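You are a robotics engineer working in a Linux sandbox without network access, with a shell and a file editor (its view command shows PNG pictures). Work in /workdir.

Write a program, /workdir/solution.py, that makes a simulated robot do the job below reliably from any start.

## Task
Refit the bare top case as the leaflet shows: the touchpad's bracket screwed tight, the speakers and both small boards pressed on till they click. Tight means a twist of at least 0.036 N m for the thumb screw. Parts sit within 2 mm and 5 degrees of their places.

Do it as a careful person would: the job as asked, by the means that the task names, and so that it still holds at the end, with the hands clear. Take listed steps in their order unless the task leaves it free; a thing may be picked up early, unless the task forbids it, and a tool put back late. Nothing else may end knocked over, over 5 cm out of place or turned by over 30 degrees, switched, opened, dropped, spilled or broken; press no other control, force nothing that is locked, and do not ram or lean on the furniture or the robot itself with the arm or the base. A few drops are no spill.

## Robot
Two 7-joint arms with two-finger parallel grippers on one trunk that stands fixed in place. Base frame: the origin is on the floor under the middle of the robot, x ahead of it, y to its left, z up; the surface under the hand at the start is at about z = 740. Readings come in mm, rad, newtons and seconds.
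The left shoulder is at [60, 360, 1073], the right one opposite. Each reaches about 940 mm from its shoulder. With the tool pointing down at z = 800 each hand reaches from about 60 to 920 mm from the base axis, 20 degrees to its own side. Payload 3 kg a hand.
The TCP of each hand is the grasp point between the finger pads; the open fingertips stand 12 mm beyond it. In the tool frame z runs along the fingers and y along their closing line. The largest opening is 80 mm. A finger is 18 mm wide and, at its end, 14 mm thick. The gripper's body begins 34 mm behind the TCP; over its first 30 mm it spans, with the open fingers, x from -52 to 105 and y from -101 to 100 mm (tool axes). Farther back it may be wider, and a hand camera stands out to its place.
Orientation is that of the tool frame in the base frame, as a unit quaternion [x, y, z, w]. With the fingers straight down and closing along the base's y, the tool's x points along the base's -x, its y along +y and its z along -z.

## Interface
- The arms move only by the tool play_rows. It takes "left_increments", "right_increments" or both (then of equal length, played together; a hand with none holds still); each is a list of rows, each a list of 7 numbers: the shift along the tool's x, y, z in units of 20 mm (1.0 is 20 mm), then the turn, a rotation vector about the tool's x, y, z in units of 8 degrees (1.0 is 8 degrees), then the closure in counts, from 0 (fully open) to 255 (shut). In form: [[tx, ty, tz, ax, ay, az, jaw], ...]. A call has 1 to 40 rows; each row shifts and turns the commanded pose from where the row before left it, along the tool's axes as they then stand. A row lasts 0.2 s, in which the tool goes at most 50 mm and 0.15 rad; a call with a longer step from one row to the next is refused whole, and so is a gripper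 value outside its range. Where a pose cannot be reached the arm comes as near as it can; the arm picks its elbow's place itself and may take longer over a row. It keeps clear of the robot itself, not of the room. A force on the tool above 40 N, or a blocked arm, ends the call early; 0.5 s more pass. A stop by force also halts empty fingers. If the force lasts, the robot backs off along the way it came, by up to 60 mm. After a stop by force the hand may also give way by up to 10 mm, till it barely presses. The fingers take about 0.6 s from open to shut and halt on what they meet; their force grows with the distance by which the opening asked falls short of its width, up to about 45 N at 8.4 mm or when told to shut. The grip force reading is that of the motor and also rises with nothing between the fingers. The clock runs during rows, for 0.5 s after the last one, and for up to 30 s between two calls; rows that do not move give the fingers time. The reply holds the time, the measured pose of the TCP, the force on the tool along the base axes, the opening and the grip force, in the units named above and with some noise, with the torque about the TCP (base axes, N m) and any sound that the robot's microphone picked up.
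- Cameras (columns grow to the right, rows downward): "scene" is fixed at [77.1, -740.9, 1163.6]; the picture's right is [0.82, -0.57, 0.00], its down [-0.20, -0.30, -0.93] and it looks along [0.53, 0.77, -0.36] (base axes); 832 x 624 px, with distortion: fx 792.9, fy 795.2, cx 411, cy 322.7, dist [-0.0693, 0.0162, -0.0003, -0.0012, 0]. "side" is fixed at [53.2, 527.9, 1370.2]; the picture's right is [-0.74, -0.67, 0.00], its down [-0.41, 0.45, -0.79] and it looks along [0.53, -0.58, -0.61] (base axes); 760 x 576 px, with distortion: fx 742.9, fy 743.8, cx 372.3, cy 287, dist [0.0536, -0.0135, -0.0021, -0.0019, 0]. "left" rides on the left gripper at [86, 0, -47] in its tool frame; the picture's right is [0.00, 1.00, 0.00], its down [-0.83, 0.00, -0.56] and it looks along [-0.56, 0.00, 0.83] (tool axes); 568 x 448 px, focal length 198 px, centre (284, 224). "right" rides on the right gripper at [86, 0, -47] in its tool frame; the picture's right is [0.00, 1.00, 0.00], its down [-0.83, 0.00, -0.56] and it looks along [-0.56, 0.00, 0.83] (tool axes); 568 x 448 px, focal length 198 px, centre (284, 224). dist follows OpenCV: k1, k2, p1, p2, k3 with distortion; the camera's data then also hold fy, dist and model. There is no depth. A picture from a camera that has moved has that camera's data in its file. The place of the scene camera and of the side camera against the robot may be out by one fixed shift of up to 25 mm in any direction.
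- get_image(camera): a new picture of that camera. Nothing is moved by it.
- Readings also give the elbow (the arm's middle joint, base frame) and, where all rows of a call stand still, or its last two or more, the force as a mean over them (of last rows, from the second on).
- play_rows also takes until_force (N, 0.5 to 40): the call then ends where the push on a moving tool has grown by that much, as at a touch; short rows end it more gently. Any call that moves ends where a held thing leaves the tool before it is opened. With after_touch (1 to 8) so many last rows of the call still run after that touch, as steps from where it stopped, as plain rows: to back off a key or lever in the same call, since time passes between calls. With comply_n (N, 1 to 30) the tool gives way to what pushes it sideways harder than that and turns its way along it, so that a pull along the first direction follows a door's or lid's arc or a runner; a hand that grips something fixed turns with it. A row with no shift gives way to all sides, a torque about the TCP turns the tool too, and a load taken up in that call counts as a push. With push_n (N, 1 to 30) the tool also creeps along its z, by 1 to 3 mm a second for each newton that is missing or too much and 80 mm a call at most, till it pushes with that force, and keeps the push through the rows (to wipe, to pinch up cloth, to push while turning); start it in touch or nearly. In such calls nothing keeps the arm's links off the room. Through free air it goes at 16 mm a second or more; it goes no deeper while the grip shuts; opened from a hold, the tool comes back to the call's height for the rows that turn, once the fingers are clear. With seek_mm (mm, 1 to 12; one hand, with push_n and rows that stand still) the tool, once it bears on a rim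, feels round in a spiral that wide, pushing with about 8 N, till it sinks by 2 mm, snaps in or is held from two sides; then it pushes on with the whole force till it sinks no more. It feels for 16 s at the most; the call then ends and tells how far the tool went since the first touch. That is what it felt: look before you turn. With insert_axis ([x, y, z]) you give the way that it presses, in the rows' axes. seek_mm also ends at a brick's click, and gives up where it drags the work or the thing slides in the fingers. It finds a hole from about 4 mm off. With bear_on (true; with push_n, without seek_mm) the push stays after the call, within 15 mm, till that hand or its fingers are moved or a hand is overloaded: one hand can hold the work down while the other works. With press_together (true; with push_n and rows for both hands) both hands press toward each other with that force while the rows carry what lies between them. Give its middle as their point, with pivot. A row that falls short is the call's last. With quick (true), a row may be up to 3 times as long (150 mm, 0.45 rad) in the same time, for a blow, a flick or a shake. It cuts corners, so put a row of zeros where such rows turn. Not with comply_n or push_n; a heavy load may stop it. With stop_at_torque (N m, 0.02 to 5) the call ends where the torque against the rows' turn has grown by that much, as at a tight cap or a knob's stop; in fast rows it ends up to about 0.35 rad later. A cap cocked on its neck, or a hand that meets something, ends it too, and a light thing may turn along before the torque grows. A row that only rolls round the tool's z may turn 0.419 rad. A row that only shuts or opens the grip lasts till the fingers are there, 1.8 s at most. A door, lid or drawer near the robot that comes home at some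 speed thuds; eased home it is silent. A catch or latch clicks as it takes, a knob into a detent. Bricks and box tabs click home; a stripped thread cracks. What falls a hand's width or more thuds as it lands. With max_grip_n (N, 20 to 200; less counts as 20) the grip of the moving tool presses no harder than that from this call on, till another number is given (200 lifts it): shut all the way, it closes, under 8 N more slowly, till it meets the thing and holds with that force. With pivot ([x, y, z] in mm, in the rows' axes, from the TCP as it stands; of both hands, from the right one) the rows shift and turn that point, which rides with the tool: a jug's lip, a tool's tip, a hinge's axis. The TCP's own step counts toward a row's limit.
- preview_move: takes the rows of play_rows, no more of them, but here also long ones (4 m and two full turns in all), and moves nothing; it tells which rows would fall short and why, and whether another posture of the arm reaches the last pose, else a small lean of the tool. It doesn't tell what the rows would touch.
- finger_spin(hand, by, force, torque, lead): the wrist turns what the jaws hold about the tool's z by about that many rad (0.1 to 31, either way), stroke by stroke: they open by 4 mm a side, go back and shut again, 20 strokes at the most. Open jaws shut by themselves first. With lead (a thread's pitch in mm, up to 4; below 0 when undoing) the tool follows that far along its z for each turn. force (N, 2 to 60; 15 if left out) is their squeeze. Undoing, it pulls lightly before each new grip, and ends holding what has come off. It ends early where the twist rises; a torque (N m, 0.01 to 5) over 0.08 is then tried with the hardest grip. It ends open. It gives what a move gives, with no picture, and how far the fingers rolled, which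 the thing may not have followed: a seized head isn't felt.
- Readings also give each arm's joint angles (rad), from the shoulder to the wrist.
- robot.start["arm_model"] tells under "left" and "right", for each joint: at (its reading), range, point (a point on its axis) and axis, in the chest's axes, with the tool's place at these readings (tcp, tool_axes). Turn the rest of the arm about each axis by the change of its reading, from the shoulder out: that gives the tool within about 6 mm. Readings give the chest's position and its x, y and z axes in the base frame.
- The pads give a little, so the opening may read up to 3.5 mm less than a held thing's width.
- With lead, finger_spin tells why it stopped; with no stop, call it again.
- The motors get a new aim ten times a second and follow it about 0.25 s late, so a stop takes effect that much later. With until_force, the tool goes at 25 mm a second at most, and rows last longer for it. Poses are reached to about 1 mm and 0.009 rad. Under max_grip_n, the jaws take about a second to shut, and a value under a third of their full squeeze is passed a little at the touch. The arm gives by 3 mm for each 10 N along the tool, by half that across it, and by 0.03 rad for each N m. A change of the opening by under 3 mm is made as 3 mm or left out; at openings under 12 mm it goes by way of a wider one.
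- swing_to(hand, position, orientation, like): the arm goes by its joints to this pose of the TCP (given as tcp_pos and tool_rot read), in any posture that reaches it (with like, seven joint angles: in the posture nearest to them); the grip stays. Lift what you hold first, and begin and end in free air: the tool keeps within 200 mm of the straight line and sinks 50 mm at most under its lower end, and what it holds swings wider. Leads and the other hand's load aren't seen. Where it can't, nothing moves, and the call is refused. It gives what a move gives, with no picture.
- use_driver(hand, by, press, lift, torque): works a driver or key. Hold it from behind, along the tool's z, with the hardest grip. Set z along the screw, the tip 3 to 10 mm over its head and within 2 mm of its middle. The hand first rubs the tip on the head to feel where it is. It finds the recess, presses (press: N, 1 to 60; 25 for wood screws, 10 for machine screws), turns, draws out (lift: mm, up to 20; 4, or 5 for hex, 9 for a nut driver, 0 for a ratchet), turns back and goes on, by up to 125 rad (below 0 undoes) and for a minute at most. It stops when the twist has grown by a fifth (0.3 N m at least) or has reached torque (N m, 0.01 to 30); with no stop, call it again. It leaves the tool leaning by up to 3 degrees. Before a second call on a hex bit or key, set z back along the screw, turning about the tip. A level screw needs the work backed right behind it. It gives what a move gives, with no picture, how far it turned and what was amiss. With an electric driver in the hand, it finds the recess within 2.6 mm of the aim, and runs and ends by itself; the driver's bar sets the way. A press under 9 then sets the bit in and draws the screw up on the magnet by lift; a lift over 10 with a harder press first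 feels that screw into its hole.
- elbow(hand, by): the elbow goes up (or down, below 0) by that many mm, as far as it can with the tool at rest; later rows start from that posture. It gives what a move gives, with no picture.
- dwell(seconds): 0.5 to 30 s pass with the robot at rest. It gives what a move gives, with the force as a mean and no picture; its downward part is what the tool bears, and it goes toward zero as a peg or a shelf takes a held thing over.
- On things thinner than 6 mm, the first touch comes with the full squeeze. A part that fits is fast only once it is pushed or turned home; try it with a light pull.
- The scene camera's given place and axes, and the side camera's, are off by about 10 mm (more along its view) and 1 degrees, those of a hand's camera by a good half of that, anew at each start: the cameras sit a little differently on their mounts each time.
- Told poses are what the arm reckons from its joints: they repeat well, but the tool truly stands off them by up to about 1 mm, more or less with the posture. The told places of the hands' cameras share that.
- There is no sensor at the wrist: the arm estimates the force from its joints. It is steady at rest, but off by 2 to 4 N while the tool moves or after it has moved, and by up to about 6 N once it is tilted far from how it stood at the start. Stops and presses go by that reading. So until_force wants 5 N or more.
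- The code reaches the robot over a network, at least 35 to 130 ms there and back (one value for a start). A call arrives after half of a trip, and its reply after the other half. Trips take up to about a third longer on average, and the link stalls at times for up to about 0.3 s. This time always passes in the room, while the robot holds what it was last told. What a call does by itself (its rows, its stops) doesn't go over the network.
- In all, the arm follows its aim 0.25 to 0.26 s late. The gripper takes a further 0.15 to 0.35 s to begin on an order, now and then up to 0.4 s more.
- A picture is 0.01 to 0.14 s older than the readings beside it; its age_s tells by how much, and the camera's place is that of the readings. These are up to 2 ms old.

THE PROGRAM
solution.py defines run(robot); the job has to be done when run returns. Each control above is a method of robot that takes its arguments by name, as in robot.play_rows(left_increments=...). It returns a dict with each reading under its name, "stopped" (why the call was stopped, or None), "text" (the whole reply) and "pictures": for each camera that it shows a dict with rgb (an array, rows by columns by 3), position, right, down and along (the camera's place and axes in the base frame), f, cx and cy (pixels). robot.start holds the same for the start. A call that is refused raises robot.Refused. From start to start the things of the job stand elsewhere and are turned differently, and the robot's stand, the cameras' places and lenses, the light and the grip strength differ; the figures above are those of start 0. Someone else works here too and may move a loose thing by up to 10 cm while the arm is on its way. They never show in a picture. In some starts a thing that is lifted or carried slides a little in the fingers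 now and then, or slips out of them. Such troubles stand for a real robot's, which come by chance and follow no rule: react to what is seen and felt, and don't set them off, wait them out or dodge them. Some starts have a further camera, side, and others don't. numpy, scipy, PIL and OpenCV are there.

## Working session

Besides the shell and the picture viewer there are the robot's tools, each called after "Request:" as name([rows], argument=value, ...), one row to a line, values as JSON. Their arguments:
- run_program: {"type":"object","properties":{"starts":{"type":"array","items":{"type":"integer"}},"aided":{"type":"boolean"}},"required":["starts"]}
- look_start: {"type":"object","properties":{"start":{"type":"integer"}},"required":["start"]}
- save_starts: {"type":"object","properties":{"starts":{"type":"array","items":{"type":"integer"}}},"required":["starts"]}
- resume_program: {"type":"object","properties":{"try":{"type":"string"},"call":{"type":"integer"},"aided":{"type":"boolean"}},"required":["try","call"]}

Start 0 reads:
t: 0.0
left_tcp_pos: [518.8, 106.1, 1060.4]
left_tool_rot: [-0.001, 1.0, 0.0, 0.0]
left_ft_force: [0.0, 0.0, 0.0]
left_ft_torque: [0.0, 0.0, 0.0]
left_grip_width: 79.9
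left_gripper_force: 0.0
left_joint angles: [0.421, -0.058, 0.084, 2.164, 0.005, 1.035, 0.503]
left_elbow: [115.9, 328.2, 1393.0]
right_tcp_pos: [560.0, -375.1, 988.6]
right_tool_rot: [0.0, 1.0, 0.0, 0.0]
right_ft_force: [0.0, 0.0, 0.0]
right_ft_torque: [0.0, 0.0, 0.0]
right_grip_width: 79.9
right_gripper_force: 0.1
right_joint angles: [-0.035, -0.033, 0.003, 2.339, 0.0, 0.838, -0.031]
right_elbow: [131.9, -362.0, 1392.2]
chest position: [-0.1, -0.1, 1073.0]
chest axes: [[1.0, 0.0004, 0.0], [-0.0004, 1.0, 0.0], [0.0, 0.0, 1.0]]
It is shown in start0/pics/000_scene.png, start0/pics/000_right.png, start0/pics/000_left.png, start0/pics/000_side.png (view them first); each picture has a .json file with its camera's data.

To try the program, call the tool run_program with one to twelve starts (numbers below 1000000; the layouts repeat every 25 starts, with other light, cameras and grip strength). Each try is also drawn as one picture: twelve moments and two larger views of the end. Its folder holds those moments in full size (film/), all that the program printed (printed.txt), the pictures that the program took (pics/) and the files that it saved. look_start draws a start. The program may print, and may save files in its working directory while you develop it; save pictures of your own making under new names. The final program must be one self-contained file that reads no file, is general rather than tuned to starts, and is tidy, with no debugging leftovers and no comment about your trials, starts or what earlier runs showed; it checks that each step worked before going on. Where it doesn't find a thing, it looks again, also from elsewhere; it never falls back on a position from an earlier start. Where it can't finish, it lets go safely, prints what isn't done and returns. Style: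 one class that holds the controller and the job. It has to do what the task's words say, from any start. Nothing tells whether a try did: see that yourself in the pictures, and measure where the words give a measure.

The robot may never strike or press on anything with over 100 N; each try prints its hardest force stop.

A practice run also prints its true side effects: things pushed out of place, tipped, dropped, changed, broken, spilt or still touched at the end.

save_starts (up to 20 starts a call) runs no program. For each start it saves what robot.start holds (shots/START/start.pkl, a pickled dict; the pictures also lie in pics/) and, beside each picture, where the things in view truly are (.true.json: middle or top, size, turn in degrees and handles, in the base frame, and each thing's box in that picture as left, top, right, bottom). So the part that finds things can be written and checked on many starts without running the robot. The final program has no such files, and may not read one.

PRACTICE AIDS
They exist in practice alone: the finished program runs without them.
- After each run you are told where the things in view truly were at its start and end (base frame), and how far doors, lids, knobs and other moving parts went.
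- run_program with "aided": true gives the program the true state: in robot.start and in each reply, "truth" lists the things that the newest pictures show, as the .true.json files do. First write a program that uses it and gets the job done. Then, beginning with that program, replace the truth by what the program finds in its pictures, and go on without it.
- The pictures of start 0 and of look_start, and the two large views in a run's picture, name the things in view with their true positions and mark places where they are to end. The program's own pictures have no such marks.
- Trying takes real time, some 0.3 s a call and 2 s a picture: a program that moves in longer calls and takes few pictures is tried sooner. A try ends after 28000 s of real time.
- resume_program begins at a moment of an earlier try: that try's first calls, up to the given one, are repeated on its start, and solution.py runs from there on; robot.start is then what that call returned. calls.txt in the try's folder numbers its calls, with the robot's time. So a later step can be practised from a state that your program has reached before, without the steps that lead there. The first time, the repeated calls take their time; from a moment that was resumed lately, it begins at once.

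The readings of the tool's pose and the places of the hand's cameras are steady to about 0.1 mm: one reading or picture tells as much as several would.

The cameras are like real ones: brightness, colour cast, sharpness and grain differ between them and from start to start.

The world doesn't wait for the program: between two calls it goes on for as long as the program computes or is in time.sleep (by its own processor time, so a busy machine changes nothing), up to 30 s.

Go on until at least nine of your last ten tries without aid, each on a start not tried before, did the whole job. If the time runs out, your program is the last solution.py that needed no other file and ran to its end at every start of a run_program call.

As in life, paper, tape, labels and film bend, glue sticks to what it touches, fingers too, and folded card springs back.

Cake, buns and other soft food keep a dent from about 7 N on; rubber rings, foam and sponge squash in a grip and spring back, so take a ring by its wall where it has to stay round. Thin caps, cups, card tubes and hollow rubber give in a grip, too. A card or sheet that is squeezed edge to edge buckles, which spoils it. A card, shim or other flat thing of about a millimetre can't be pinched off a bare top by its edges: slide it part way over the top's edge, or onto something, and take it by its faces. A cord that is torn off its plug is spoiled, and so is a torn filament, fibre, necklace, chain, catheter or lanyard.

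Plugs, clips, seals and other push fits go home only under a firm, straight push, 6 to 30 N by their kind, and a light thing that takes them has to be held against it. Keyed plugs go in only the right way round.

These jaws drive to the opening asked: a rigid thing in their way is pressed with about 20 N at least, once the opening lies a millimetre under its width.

```bash
cd /workdir; ls -laR . | head -50; for f in start0/pics/*.json; do echo $f; cat $f; echo; done; nproc; free -g; python3 -c "import cv2, scipy, numpy, sys; print(cv2.__version__, scipy.__version__, numpy.__version__, sys.version)"; pip list 2>/dev/null
```

```text
.:
total 16
drwxr-xr-x  4 agent agent 4096 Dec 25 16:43 .
drwxr-xr-x 22 root  root  4096 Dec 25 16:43 ..
drwxr-xr-x  2 agent agent 4096 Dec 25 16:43 pics
drwxr-xr-x  3 agent agent 4096 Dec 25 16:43 start0

./pics:
total 8
drwxr-xr-x 2 agent agent 4096 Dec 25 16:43 .
drwxr-xr-x 4 agent agent 4096 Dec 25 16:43 ..

./start0:
total 12
drwxr-xr-x 3 agent agent 4096 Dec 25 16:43 .
drwxr-xr-x 4 agent agent 4096 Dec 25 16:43 ..
drwxr-xr-x 2 agent agent 4096 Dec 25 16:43 pics

./start0/pics:
total 2264
drwxr-xr-x 2 agent agent   4096 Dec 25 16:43 .
drwxr-xr-x 3 agent agent   4096 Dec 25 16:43 ..
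-rw-r--r-- 1 agent agent    190 Jan  1  1970 000_left.json
-rw-r--r-- 1 agent agent 385754 Jan  1  1970 000_left.png
-rw-r--r-- 1 agent agent    193 Jan  1  1970 000_right.json
-rw-r--r-- 1 agent agent 430216 Jan  1  1970 000_right.png
-rw-r--r-- 1 agent agent    275 Jan  1  1970 000_scene.json
-rw-r--r-- 1 agent agent 766360 Jan  1  1970 000_scene.png
-rw-r--r-- 1 agent agent    276 Jan  1  1970 000_side.json
-rw-r--r-- 1 agent agent 697847 Jan  1  1970 000_side.png
start0/pics/000_left.json
{"position": [431.7, 105.4, 1108.3], "right": [-0.0031, 1.0, 0.0015], "down": [0.828, 0.0017, 0.5606], "along": [0.5606, 0.003, -0.828], "f": 198.5, "cx": 284.0, "cy": 224.0, "age_s": 0.026}
start0/pics/000_right.json
{"position": [473.9, -375.2, 1035.2], "right": [-0.0026, 1.0, 0.001], "down": [0.8279, 0.0015, 0.5609], "along": [0.5609, 0.0023, -0.8279], "f": 198.5, "cx": 284.0, "cy": 224.0, "age_s": 0.027}
start0/pics/000_scene.json
{"position": [77.1, -740.9, 1163.6], "right": [0.8237, -0.567, 0.0], "down": [-0.2042, -0.2967, -0.9329], "along": [0.5289, 0.7684, -0.3602], "f": 792.9, "cx": 411.0, "cy": 322.7, "fy": 795.2, "dist": [-0.0693, 0.0162, -0.0003, -0.0012, 0], "model": "radial", "age_s": 0.025}
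start0/pics/000_side.json
{"position": [53.2, 527.9, 1370.2], "right": [-0.7385, -0.6743, 0.0], "down": [-0.4121, 0.4513, -0.7915], "along": [0.5337, -0.5845, -0.6112], "f": 742.9, "cx": 372.3, "cy": 287.0, "fy": 743.8, "dist": [0.0536, -0.0135, -0.0021, -0.0019, 0], "model": "radial", "age_s": 0.021}
2
               total        used        free      shared  buff/cache   available
Mem:               3           0           3           0           0           3
Swap:              0           0           0
4.12.0 1.16.1 2.3.5 3.13.15 (main, Aug  5 2026, 12:25:43) [GCC 15.3.0]
```

View /workdir/start0/pics/000_scene.png

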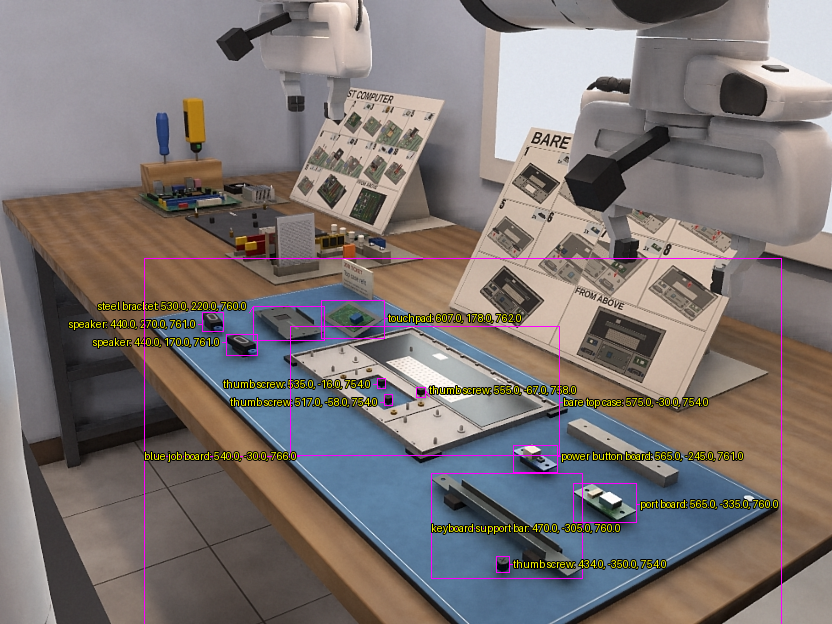

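View /workdir/start0/pics/000_right.png

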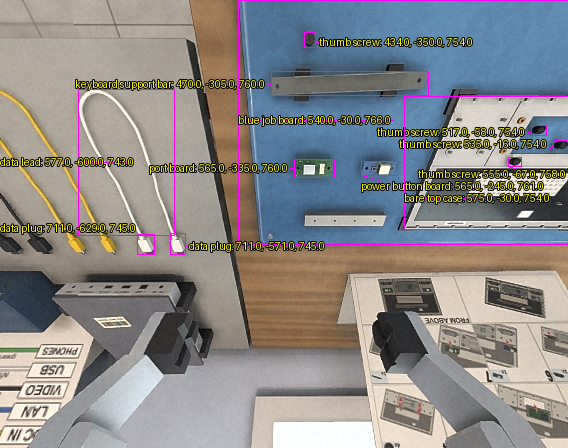

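View /workdir/start0/pics/000_left.png

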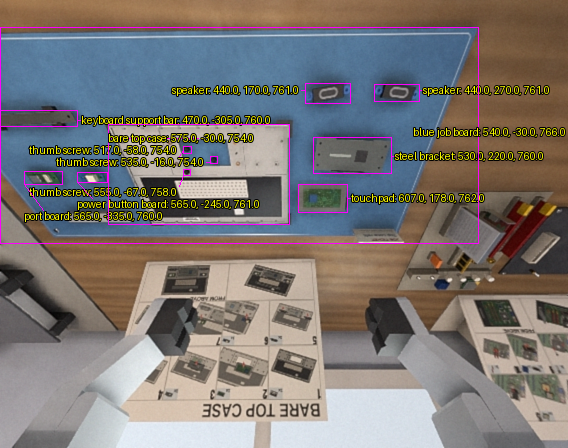

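View /workdir/start0/pics/000_side.png

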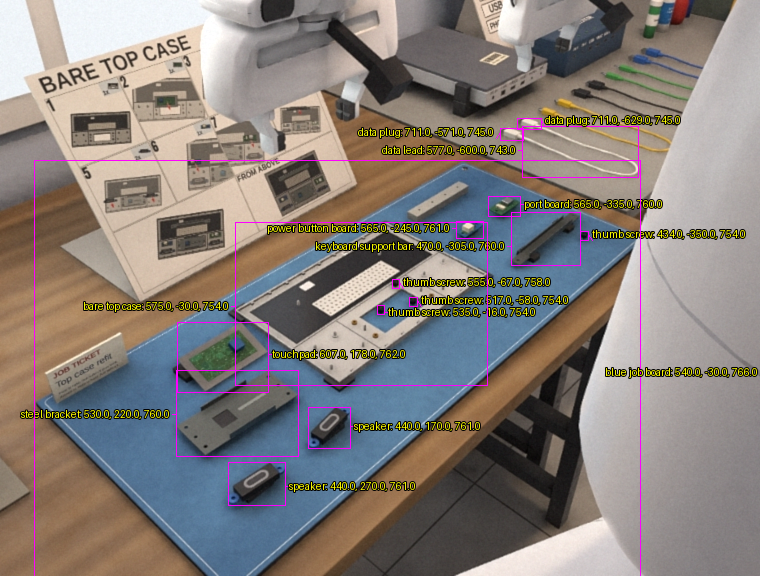

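Request:
save_starts(starts=[0,1,2,3,4,5,6,7,8,9,10,11,12])

```text
shots/0: start.pkl, pics/000_scene.true.json, pics/000_right.true.json, pics/000_left.true.json, pics/000_side.true.json
shots/1: start.pkl, pics/000_scene.true.json, pics/000_right.true.json, pics/000_left.true.json, pics/000_side.true.json
shots/2: start.pkl, pics/000_scene.true.json, pics/000_right.true.json, pics/000_left.true.json, pics/000_side.true.json
shots/3: start.pkl, pics/000_scene.true.json, pics/000_right.true.json, pics/000_left.true.json, pics/000_side.true.json
shots/4: start.pkl, pics/000_scene.true.json, pics/000_right.true.json, pics/000_left.true.json, pics/000_side.true.json
shots/5: start.pkl, pics/000_scene.true.json, pics/000_right.true.json, pics/000_left.true.json, pics/000_side.true.json
shots/6: start.pkl, pics/000_scene.true.json, pics/000_right.true.json, pics/000_left.true.json, pics/000_side.true.json
shots/7: start.pkl, pics/000_scene.true.json, pics/000_right.true.json, pics/000_left.true.json, pics/000_side.true.json
shots/8: start.pkl, pics/000_scene.true.json, pics/000_right.true.json, pics/000_left.true.json, pics/000_side.true.json
shots/9: start.pkl, pics/000_scene.true.json, pics/000_right.true.json, pics/000_left.true.json, pics/000_side.true.json
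shots/10: start.pkl, pics/000_scene.true.json, pics/000_right.true.json, pics/000_left.true.json, pics/000_side.true.json
shots/11: start.pkl, pics/000_scene.true.json, pics/000_right.true.json, pics/000_left.true.json, pics/000_side.true.json
shots/12: start.pkl, pics/000_scene.true.json, pics/000_right.true.json, pics/000_left.true.json, pics/000_side.true.json
```

Request:
look_start(start=1)

```text
t: 0.0
left_tcp_pos: [508.8, 112.7, 1052.7]
left_tool_rot: [0.0, 1.0, 0.001, 0.0]
left_ft_force: [0.0, 0.0, 0.0]
left_ft_torque: [0.0, 0.0, 0.0]
left_grip_width: 80.0
left_gripper_force: 0.0
left_joint angles: [0.414, -0.082, 0.089, 2.217, 0.009, 1.009, 0.497]
left_elbow: [108.0, 331.1, 1394.9]
right_tcp_pos: [422.7, -345.6, 1052.9]
right_tool_rot: [0.0, 1.0, 0.0, 0.0]
right_ft_force: [0.0, 0.0, 0.0]
right_ft_torque: [0.0, 0.0, 0.0]
right_grip_width: 80.0
right_gripper_force: 0.1
right_joint angles: [0.024, -0.559, 0.014, 2.663, 0.009, 1.035, 0.031]
right_elbow: [-37.0, -361.0, 1385.0]
chest position: [0.1, -0.1, 1073.1]
chest axes: [[1.0, 0.0004, 0.0], [-0.0004, 1.0, 0.0], [0.0, 0.0, 1.0]]
pictures: runs/002_start1/pics/000_scene.png, runs/002_start1/pics/000_right.png, runs/002_start1/pics/000_left.png, runs/002_start1/pics/000_side.png
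```

```bash
cd /workdir; ls -R shots/0; for c in scene right left side; do cat shots/0/pics/000_$c.true.json; echo; done; python3 -c "
import pickle
d=pickle.load(open('shots/0/start.pkl','rb'))
for k,v in d.items():
    if k=='pictures':
        for c,p in v.items(): print(c,{a:(b if a!='rgb' else b.shape) for a,b in p.items()})
    else: print(k,v)
"
```

```text
shots/0:
pics
start.pkl

shots/0/pics:
000_left.json
000_left.png
000_left.true.json
000_right.json
000_right.png
000_right.true.json
000_scene.json
000_scene.png
000_scene.true.json
000_side.json
000_side.png
000_side.true.json
{"time_s": 0.0, "things": [{"name": "touchpad", "centre": [607.0, 178.0, 762.0], "size": [92.0, 52.0, 15.0], "yaw": 90.0, "tilt": 20, "foot_top_z": [746.0, 778.0], "box": [321, 300, 384, 338]}, {"name": "steel bracket", "centre": [530.0, 220.0, 760.0], "size": [122.0, 54.0, 8.0], "yaw": -93.0, "tilt": 0, "foot_top_z": [756.0, 764.0], "box": [253, 306, 324, 340]}, {"name": "keyboard support bar", "centre": [470.0, -305.0, 760.0], "size": [170.0, 16.0, 8.0], "yaw": -88.0, "tilt": 0, "foot_top_z": [756.0, 764.0], "box": [431, 473, 582, 578]}, {"name": "thumb screw", "centre": [517.0, -58.0, 754.0], "size": [10.0, 10.0, 11.0], "yaw": 4.0, "tilt": 0, "foot_top_z": [748.0, 759.0], "box": [384, 394, 392, 405]}, {"name": "thumb screw", "centre": [434.0, -350.0, 754.0], "size": [10.0, 10.0, 11.0], "yaw": -64.0, "tilt": 0, "foot_top_z": [748.0, 759.0], "box": [496, 556, 509, 572]}, {"name": "thumb screw", "centre": [535.0, -16.0, 754.0], "size": [10.0, 10.0, 11.0], "yaw": -160.0, "tilt": 0, "foot_top_z": [748.0, 759.0], "box": [377, 378, 385, 388]}, {"name": "thumb screw", "centre": [555.0, -67.0, 758.0], "size": [10.0, 10.0, 11.0], "yaw": 69.0, "tilt": 0, "foot_top_z": [752.0, 763.0], "box": [416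, 387, 425, 397]}, {"name": "speaker", "centre": [440.0, 170.0, 761.0], "size": [65.0, 17.0, 10.0], "yaw": -82.0, "tilt": 0, "foot_top_z": [756.0, 765.0], "box": [226, 334, 257, 355]}, {"name": "speaker", "centre": [440.0, 270.0, 761.0], "size": [65.0, 17.0, 10.0], "yaw": -96.0, "tilt": 0, "foot_top_z": [756.0, 765.0], "box": [202, 312, 223, 331]}, {"name": "power button board", "centre": [565.0, -245.0, 761.0], "size": [44.0, 18.0, 9.0], "yaw": -90.0, "tilt": 0, "foot_top_z": [756.0, 765.0], "box": [513, 445, 557, 472]}, {"name": "port board", "centre": [565.0, -335.0, 760.0], "size": [52.0, 24.0, 9.0], "yaw": -90.0, "tilt": 0, "foot_top_z": [756.0, 765.0], "box": [573, 483, 636, 522]}, {"name": "data lead", "centre": [577.0, -600.0, 743.0], "corners": [[484.0, -583.0, 742.0], [490.0, -623.0, 742.0], [689.0, -629.0, 745.0], [689.0, -571.0, 745.0]], "top_z": 746.0}, {"name": "bare top case", "centre": [575.0, -30.0, 754.0], "size": [287.0, 187.0, 13.0], "yaw": -90.0, "tilt": 0, "foot_top_z": [748.0, 761.0], "box": [290, 326, 559, 455]}, {"name": "blue job board", "centre": [540.0, -30.0, 766.0], "size": [780.0, 340.0, 53.0], "yaw": -90.0, "tilt": 0, "foot_top_z": [740.0, 793.0], "box": [144, 258, 781, 651]}, {"name": "data plug", "centre": [711.0, -571.0, 745.0], "size": [17.0, 11.0, 47.0], "yaw": -90.0, "tilt": 90, "foot_top_z": [740.0, 751.0]}, {"name": "data plug", "centre": [711.0, -629.0, 745.0], "size": [17.0, 11.0, 47.0], "yaw": -90.0, "tilt": 90, "foot_top_z": [740.0, 751.0]}]}
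{"time_s": 0.0, "things": [{"name": "touchpad", "centre": [607.0, 178.0, 762.0], "size": [92.0, 52.0, 15.0], "yaw": 90.0, "tilt": 20, "foot_top_z": [746.0, 778.0]}, {"name": "steel bracket", "centre": [530.0, 220.0, 760.0], "size": [122.0, 54.0, 8.0], "yaw": -93.0, "tilt": 0, "foot_top_z": [756.0, 764.0]}, {"name": "keyboard support bar", "centre": [470.0, -305.0, 760.0], "size": [170.0, 16.0, 8.0], "yaw": -88.0, "tilt": 0, "foot_top_z": [756.0, 764.0], "box": [271, 71, 428, 95]}, {"name": "thumb screw", "centre": [517.0, -58.0, 754.0], "size": [10.0, 10.0, 11.0], "yaw": 4.0, "tilt": 0, "foot_top_z": [748.0, 759.0], "box": [531, 125, 546, 135]}, {"name": "thumb screw", "centre": [434.0, -350.0, 754.0], "size": [10.0, 10.0, 11.0], "yaw": -64.0, "tilt": 0, "foot_top_z": [748.0, 759.0], "box": [304, 32, 315, 47]}, {"name": "thumb screw", "centre": [535.0, -16.0, 754.0], "size": [10.0, 10.0, 11.0], "yaw": -160.0, "tilt": 0, "foot_top_z": [748.0, 759.0], "box": [553, 140, 568, 149]}, {"name": "thumb screw", "centre": [555.0, -67.0, 758.0], "size": [10.0, 10.0, 11.0], "yaw": 69.0, "tilt": 0, "foot_top_z": [752.0, 763.0], "box": [508, 157, 521, 166]}, {"name": "speaker", "centre": [440.0, 170.0, 761.0], "size": [65.0, 17.0, 10.0], "yaw": -82.0, "tilt": 0, "foot_top_z": [756.0, 765.0]}, {"name": "speaker", "centre": [440.0, 270.0, 761.0], "size": [65.0, 17.0, 10.0], "yaw": -96.0, "tilt": 0, "foot_top_z": [756.0, 765.0]}, {"name": "power button board", "centre": [565.0, -245.0, 761.0], "size": [44.0, 18.0, 9.0], "yaw": -90.0, "tilt": 0, "foot_top_z": [756.0, 765.0], "box": [361, 161, 397, 175]}, {"name": "port board", "centre": [565.0, -335.0, 760.0], "size": [52.0, 24.0, 9.0], "yaw": -90.0, "tilt": 0, "foot_top_z": [756.0, 765.0], "box": [294, 159, 334, 177]}, {"name": "data lead",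 "centre": [577.0, -600.0, 743.0], "corners": [[484.0, -583.0, 742.0], [490.0, -623.0, 742.0], [689.0, -629.0, 745.0], [689.0, -571.0, 745.0]], "top_z": 746.0, "box": [78, 89, 174, 235]}, {"name": "bare top case", "centre": [575.0, -30.0, 754.0], "size": [287.0, 187.0, 13.0], "yaw": -90.0, "tilt": 0, "foot_top_z": [748.0, 761.0], "box": [404, 96, 568, 229]}, {"name": "blue job board", "centre": [540.0, -30.0, 766.0], "size": [780.0, 340.0, 53.0], "yaw": -90.0, "tilt": 0, "foot_top_z": [740.0, 793.0], "box": [238, 0, 568, 244]}, {"name": "data plug", "centre": [711.0, -571.0, 745.0], "size": [17.0, 11.0, 47.0], "yaw": -90.0, "tilt": 90, "foot_top_z": [740.0, 751.0], "box": [170, 233, 185, 254]}, {"name": "data plug", "centre": [711.0, -629.0, 745.0], "size": [17.0, 11.0, 47.0], "yaw": -90.0, "tilt": 90, "foot_top_z": [740.0, 751.0], "box": [137, 234, 154, 254]}]}
{"time_s": 0.0, "things": [{"name": "touchpad", "centre": [607.0, 178.0, 762.0], "size": [92.0, 52.0, 15.0], "yaw": 90.0, "tilt": 20, "foot_top_z": [746.0, 778.0], "box": [298, 184, 347, 212]}, {"name": "steel bracket", "centre": [530.0, 220.0, 760.0], "size": [122.0, 54.0, 8.0], "yaw": -93.0, "tilt": 0, "foot_top_z": [756.0, 764.0], "box": [313, 137, 391, 173]}, {"name": "keyboard support bar", "centre": [470.0, -305.0, 760.0], "size": [170.0, 16.0, 8.0], "yaw": -88.0, "tilt": 0, "foot_top_z": [756.0, 764.0], "box": [0, 110, 77, 126]}, {"name": "thumb screw", "centre": [517.0, -58.0, 754.0], "size": [10.0, 10.0, 11.0], "yaw": 4.0, "tilt": 0, "foot_top_z": [748.0, 759.0], "box": [183, 146, 191, 153]}, {"name": "thumb screw", "centre": [434.0, -350.0, 754.0], "size": [10.0, 10.0, 11.0], "yaw": -64.0, "tilt": 0, "foot_top_z": [748.0, 759.0]}, {"name": "thumb screw", "centre": [535.0, -16.0, 754.0], "size": [10.0, 10.0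, 11.0], "yaw": -160.0, "tilt": 0, "foot_top_z": [748.0, 759.0], "box": [210, 156, 217, 163]}, {"name": "thumb screw", "centre": [555.0, -67.0, 758.0], "size": [10.0, 10.0, 11.0], "yaw": 69.0, "tilt": 0, "foot_top_z": [752.0, 763.0], "box": [183, 169, 190, 175]}, {"name": "speaker", "centre": [440.0, 170.0, 761.0], "size": [65.0, 17.0, 10.0], "yaw": -82.0, "tilt": 0, "foot_top_z": [756.0, 765.0], "box": [305, 83, 350, 103]}, {"name": "speaker", "centre": [440.0, 270.0, 761.0], "size": [65.0, 17.0, 10.0], "yaw": -96.0, "tilt": 0, "foot_top_z": [756.0, 765.0], "box": [374, 84, 419, 101]}, {"name": "power button board", "centre": [565.0, -245.0, 761.0], "size": [44.0, 18.0, 9.0], "yaw": -90.0, "tilt": 0, "foot_top_z": [756.0, 765.0], "box": [77, 172, 107, 182]}, {"name": "port board", "centre": [565.0, -335.0, 760.0], "size": [52.0, 24.0, 9.0], "yaw": -90.0, "tilt": 0, "foot_top_z": [756.0, 765.0], "box": [24, 171, 62, 184]}, {"name": "data lead", "centre": [577.0, -600.0, 743.0], "corners": [[484.0, -583.0, 742.0], [490.0, -623.0, 742.0], [689.0, -629.0, 745.0], [689.0, -571.0, 745.0]], "top_z": 746.0}, {"name": "bare top case", "centre": [575.0, -30.0, 754.0], "size": [287.0, 187.0, 13.0], "yaw": -90.0, "tilt": 0, "foot_top_z": [748.0, 761.0], "box": [108, 124, 289, 224]}, {"name": "blue job board", "centre": [540.0, -30.0, 766.0], "size": [780.0, 340.0, 53.0], "yaw": -90.0, "tilt": 0, "foot_top_z": [740.0, 793.0], "box": [0, 27, 478, 243]}, {"name": "data plug", "centre": [711.0, -571.0, 745.0], "size": [17.0, 11.0, 47.0], "yaw": -90.0, "tilt": 90, "foot_top_z": [740.0, 751.0]}, {"name": "data plug", "centre": [711.0, -629.0, 745.0], "size": [17.0, 11.0, 47.0], "yaw": -90.0, "tilt": 90, "foot_top_z": [740.0, 751.0]}]}
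{"time_s": 0.0, "things": [{"name": "touchpad", "centre": [607.0, 178.0, 762.0], "size": [92.0, 52.0, 15.0], "yaw": 90.0, "tilt": 20, "foot_top_z": [746.0, 778.0], "box": [177, 322, 268, 392]}, {"name": "steel bracket", "centre": [530.0, 220.0, 760.0], "size": [122.0, 54.0, 8.0], "yaw": -93.0, "tilt": 0, "foot_top_z": [756.0, 764.0], "box": [176, 370, 298, 456]}, {"name": "keyboard support bar", "centre": [470.0, -305.0, 760.0], "size": [170.0, 16.0, 8.0], "yaw": -88.0, "tilt": 0, "foot_top_z": [756.0, 764.0], "box": [511, 212, 580, 265]}, {"name": "thumb screw", "centre": [517.0, -58.0, 754.0], "size": [10.0, 10.0, 11.0], "yaw": 4.0, "tilt": 0, "foot_top_z": [748.0, 759.0], "box": [409, 297, 417, 306]}, {"name": "thumb screw", "centre": [434.0, -350.0, 754.0], "size": [10.0, 10.0, 11.0], "yaw": -64.0, "tilt": 0, "foot_top_z": [748.0, 759.0], "box": [580, 231, 588, 240]}, {"name": "thumb screw", "centre": [535.0, -16.0, 754.0], "size": [10.0, 10.0, 11.0], "yaw": -160.0, "tilt": 0, "foot_top_z": [748.0, 759.0], "box": [377, 305, 384, 314]}, {"name": "thumb screw", "centre": [555.0, -67.0, 758.0], "size": [10.0, 10.0, 11.0], "yaw": 69.0, "tilt": 0, "foot_top_z": [752.0, 763.0], "box": [392, 279, 399, 288]}, {"name": "speaker", "centre": [440.0, 170.0, 761.0], "size": [65.0, 17.0, 10.0], "yaw": -82.0, "tilt": 0, "foot_top_z": [756.0, 765.0], "box": [308, 407, 350, 448]}, {"name": "speaker", "centre": [440.0, 270.0, 761.0], "size": [65.0, 17.0, 10.0], "yaw": -96.0, "tilt": 0, "foot_top_z": [756.0, 765.0], "box": [228, 462, 285, 505]}, {"name": "power button board", "centre": [565.0, -245.0, 761.0], "size": [44.0, 18.0, 9.0], "yaw": -90.0, "tilt": 0, "foot_top_z": [756.0, 765.0], "box": [456, 221, 483, 238]}, {"name": "port board", "centre": [565.0, -335.0, 760.0], "size": [52.0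, 24.0, 9.0], "yaw": -90.0, "tilt": 0, "foot_top_z": [756.0, 765.0], "box": [488, 196, 520, 216]}, {"name": "data lead", "centre": [577.0, -600.0, 743.0], "corners": [[484.0, -583.0, 742.0], [490.0, -623.0, 742.0], [689.0, -629.0, 745.0], [689.0, -571.0, 745.0]], "top_z": 746.0, "box": [522, 126, 638, 177]}, {"name": "bare top case", "centre": [575.0, -30.0, 754.0], "size": [287.0, 187.0, 13.0], "yaw": -90.0, "tilt": 0, "foot_top_z": [748.0, 761.0], "box": [235, 222, 487, 385]}, {"name": "blue job board", "centre": [540.0, -30.0, 766.0], "size": [780.0, 340.0, 53.0], "yaw": -90.0, "tilt": 0, "foot_top_z": [740.0, 793.0], "box": [34, 160, 640, 583]}, {"name": "data plug", "centre": [711.0, -571.0, 745.0], "size": [17.0, 11.0, 47.0], "yaw": -90.0, "tilt": 90, "foot_top_z": [740.0, 751.0], "box": [500, 128, 523, 140]}, {"name": "data plug", "centre": [711.0, -629.0, 745.0], "size": [17.0, 11.0, 47.0], "yaw": -90.0, "tilt": 90, "foot_top_z": [740.0, 751.0], "box": [517, 118, 541, 129]}]}
stopped None
text t: 0.0
left_tcp_pos: [518.8, 106.1, 1060.4]
left_tool_rot: [-0.001, 1.0, 0.0, 0.0]
left_ft_force: [0.0, 0.0, 0.0]
left_ft_torque: [0.0, 0.0, 0.0]
left_grip_width: 79.9
left_gripper_force: 0.0
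left_joint angles: [0.421, -0.058, 0.084, 2.164, 0.005, 1.035, 0.503]
left_elbow: [115.9, 328.2, 1393.0]
right_tcp_pos: [560.0, -375.1, 988.6]
right_tool_rot: [0.0, 1.0, 0.0, 0.0]
right_ft_force: [0.0, 0.0, 0.0]
right_ft_torque: [0.0, 0.0, 0.0]
right_grip_width: 79.9
right_gripper_force: 0.1
right_joint angles: [-0.035, -0.033, 0.003, 2.339, 0.0, 0.838, -0.031]
right_elbow: [131.9, -362.0, 1392.2]
chest position: [-0.1, -0.1, 1073.0]
chest axes: [[1.0, 0.0004, 0.0], [-0.0004, 1.0, 0.0], [0.0, 0.0, 1.0]]
t 0.0
left_tcp_pos [518.8, 106.1, 1060.4]
left_tool_rot [-0.001, 1.0, 0.0, 0.0]
left_ft_force [0.0, 0.0, 0.0]
left_ft_torque [0.0, 0.0, 0.0]
left_grip_width 79.9
left_gripper_force 0.0
left_joint angles [0.421, -0.058, 0.084, 2.164, 0.005, 1.035, 0.503]
left_elbow [115.9, 328.2, 1393.0]
right_tcp_pos [560.0, -375.1, 988.6]
right_tool_rot [0.0, 1.0, 0.0, 0.0]
right_ft_force [0.0, 0.0, 0.0]
right_ft_torque [0.0, 0.0, 0.0]
right_grip_width 79.9
right_gripper_force 0.1
right_joint angles [-0.035, -0.033, 0.003, 2.339, 0.0, 0.838, -0.031]
right_elbow [131.9, -362.0, 1392.2]
chest position [-0.1, -0.1, 1073.0]
chest axes [[1.0, 0.0004, 0.0], [-0.0004, 1.0, 0.0], [0.0, 0.0, 1.0]]
scene {'position': array([  77.1, -740.9, 1163.6]), 'right': array([ 0.8237, -0.567 ,  0.    ]), 'down': array([-0.2042, -0.2967, -0.9329]), 'along': array([ 0.5289,  0.7684, -0.3602]), 'f': 792.9, 'cx': 411.0, 'cy': 322.7, 'fy': 795.2, 'dist': array([-0.0693,  0.0162, -0.0003, -0.0012,  0.    ]), 'model': 'radial', 'age_s': 0.025, 'rgb': (624, 832, 3)}
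right {'position': array([ 473.9, -375.2, 1035.2]), 'right': array([-0.0026,  1.    ,  0.001 ]), 'down': array([0.8279, 0.0015, 0.5609]), 'along': array([ 0.5609,  0.0023, -0.8279]), 'f': 198.5, 'cx': 284.0, 'cy': 224.0, 'age_s': 0.027, 'rgb': (448, 568, 3)}
left {'position': array([ 431.7,  105.4, 1108.3]), 'right': array([-0.0031,  1.    ,  0.0015]), 'down': array([0.828 , 0.0017, 0.5606]), 'along': array([ 0.5606,  0.003 , -0.828 ]), 'f': 198.5, 'cx': 284.0, 'cy': 224.0, 'age_s': 0.026, 'rgb': (448, 568, 3)}
side {'position': array([  53.2,  527.9, 1370.2]), 'right': array([-0.7385, -0.6743,  0.    ]), 'down': array([-0.4121,  0.4513, -0.7915]), 'along': array([ 0.5337, -0.5845, -0.6112]), 'f': 742.9, 'cx': 372.3, 'cy': 287.0, 'fy': 743.8, 'dist': array([ 0.0536, -0.0135, -0.0021, -0.0019,  0.    ]), 'model': 'radial', 'age_s': 0.021, 'rgb': (576, 760, 3)}
arm_model {'left': {'at': [0.42115, -0.05672, 0.08343, 2.16456, 0.00524, 1.03411, 0.50265], 'range': [[-2.86234, 2.86234], [-1.72788, 1.72788], [-2.86234, 2.86234], [0.10472, 3.03687], [-2.86234, 2.86234], [-0.57596, 3.12414], [-3.64774, 2.07694]], 'point': [[60.0, 360.0, 0.0], [60.0, 360.0, 0.0], [43.6, 367.3, 315.5], [115.7, 327.5, 320.2], [441.8, 148.1, 194.6], [441.8, 148.1, 194.6], [518.9, 105.9, 87.5]], 'axis': [[0.0, 0.0, -1.0], [0.4088, 0.9126, 0.0], [0.0518, -0.0232, -0.9984], [0.4833, 0.8754, 0.0047], [-0.7533, 0.4132, 0.5117], [0.481, 0.8767, 0.0002], [0.0004, -0.0004, 1.0]], 'slides': [False, False, False, False, False, False, False], 'tcp': [518.9, 105.9, -12.5], 'tool_axes': [[-1.0, -0.0008, 0.0004], [-0.0008, 1.0, 0.0004], [-0.0004, 0.0004, -1.0]]}, 'right': {'at': [-0.03473, -0.03403, 0.00419, 2.33857, 0.00017, 0.83706, -0.03107], 'range': [[-2.86234, 2.86234], [-1.72788, 1.72788], [-2.86234, 2.86234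], [0.10472, 3.03687], [-2.86234, 2.86234], [-0.57596, 3.12414], [-3.64774, 2.07694]], 'point': [[60.0, -360.0, 0.0], [60.0, -360.0, 0.0], [49.3, -359.6, 315.8], [131.7, -362.1, 318.6], [471.9, -372.5, 122.7], [471.9, -372.5, 122.7], [559.9, -375.2, 15.7]], 'axis': [[0.0, 0.0, 1.0], [0.0347, 0.9994, 0.0], [-0.0339, 0.0012, 0.9994], [0.0305, 0.9995, -0.0001], [0.7422, -0.0227, -0.6698], [0.0306, 0.9995, 0.0], [-0.0001, 0.0, -1.0]], 'slides': [False, False, False, False, False, False, False], 'tcp': [559.9, -375.2, -84.3], 'tool_axes': [[-1.0, -0.0004, 0.0001], [-0.0004, 1.0, 0.0], [-0.0001, 0.0, -1.0]]}}
```

View /workdir/runs/002_start1/pics/000_scene.png

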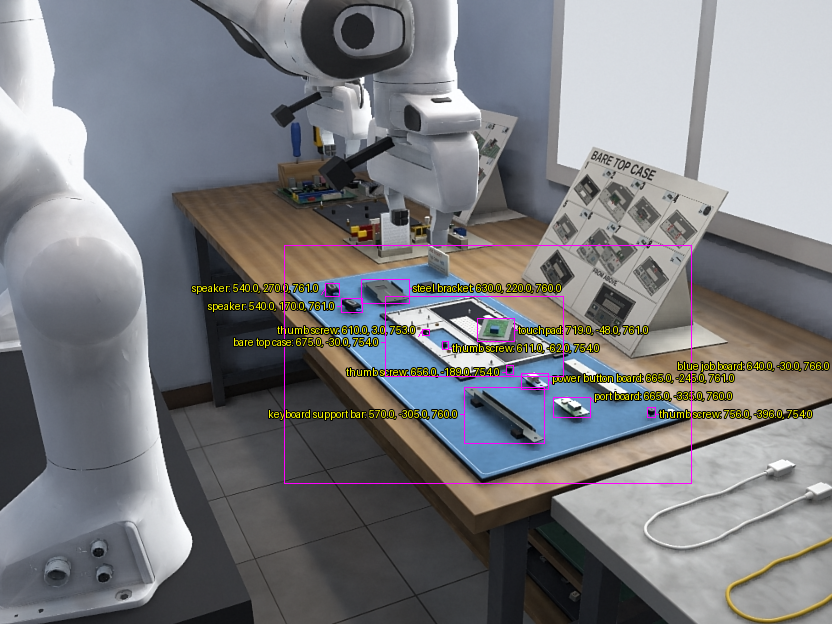

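View /workdir/runs/002_start1/pics/000_side.png

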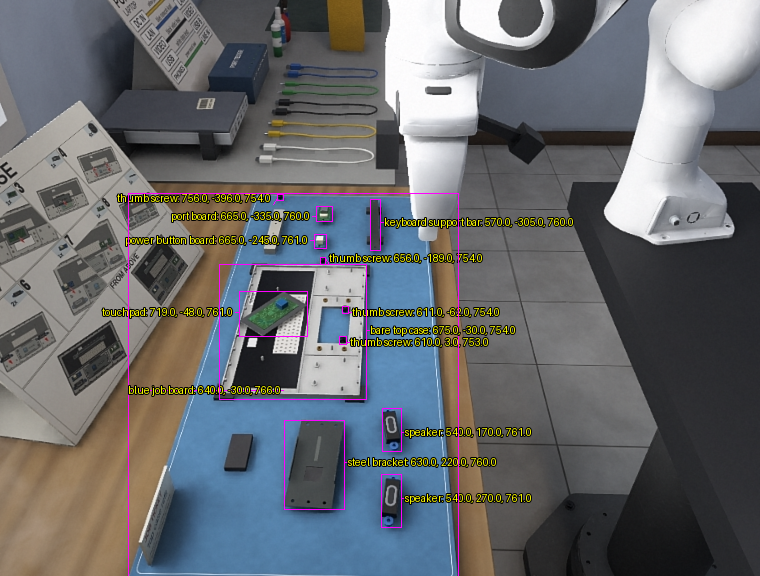

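Request:
save_starts(starts=[13,14,15,16,17,18,19,20,21,22,23,24,25,26])

```text
shots/13: start.pkl, pics/000_scene.true.json, pics/000_right.true.json, pics/000_left.true.json, pics/000_side.true.json
shots/14: start.pkl, pics/000_scene.true.json, pics/000_right.true.json, pics/000_left.true.json, pics/000_side.true.json
shots/15: start.pkl, pics/000_scene.true.json, pics/000_right.true.json, pics/000_left.true.json, pics/000_side.true.json
shots/16: start.pkl, pics/000_scene.true.json, pics/000_right.true.json, pics/000_left.true.json, pics/000_side.true.json
shots/17: start.pkl, pics/000_scene.true.json, pics/000_right.true.json, pics/000_left.true.json, pics/000_side.true.json
shots/18: start.pkl, pics/000_scene.true.json, pics/000_right.true.json, pics/000_left.true.json, pics/000_side.true.json
shots/19: start.pkl, pics/000_scene.true.json, pics/000_right.true.json, pics/000_left.true.json, pics/000_side.true.json
shots/20: start.pkl, pics/000_scene.true.json, pics/000_right.true.json, pics/000_left.true.json, pics/000_side.true.json
shots/21: start.pkl, pics/000_scene.true.json, pics/000_right.true.json, pics/000_left.true.json, pics/000_side.true.json
shots/22: start.pkl, pics/000_scene.true.json, pics/000_right.true.json, pics/000_left.true.json, pics/000_side.true.json
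shots/23: start.pkl, pics/000_scene.true.json, pics/000_right.true.json, pics/000_left.true.json, pics/000_side.true.json
shots/24: start.pkl, pics/000_scene.true.json, pics/000_right.true.json, pics/000_left.true.json, pics/000_side.true.json
shots/25: start.pkl, pics/000_scene.true.json, pics/000_right.true.json, pics/000_left.true.json, pics/000_side.true.json
shots/26: start.pkl, pics/000_scene.true.json, pics/000_right.true.json, pics/000_left.true.json, pics/000_side.true.json
```

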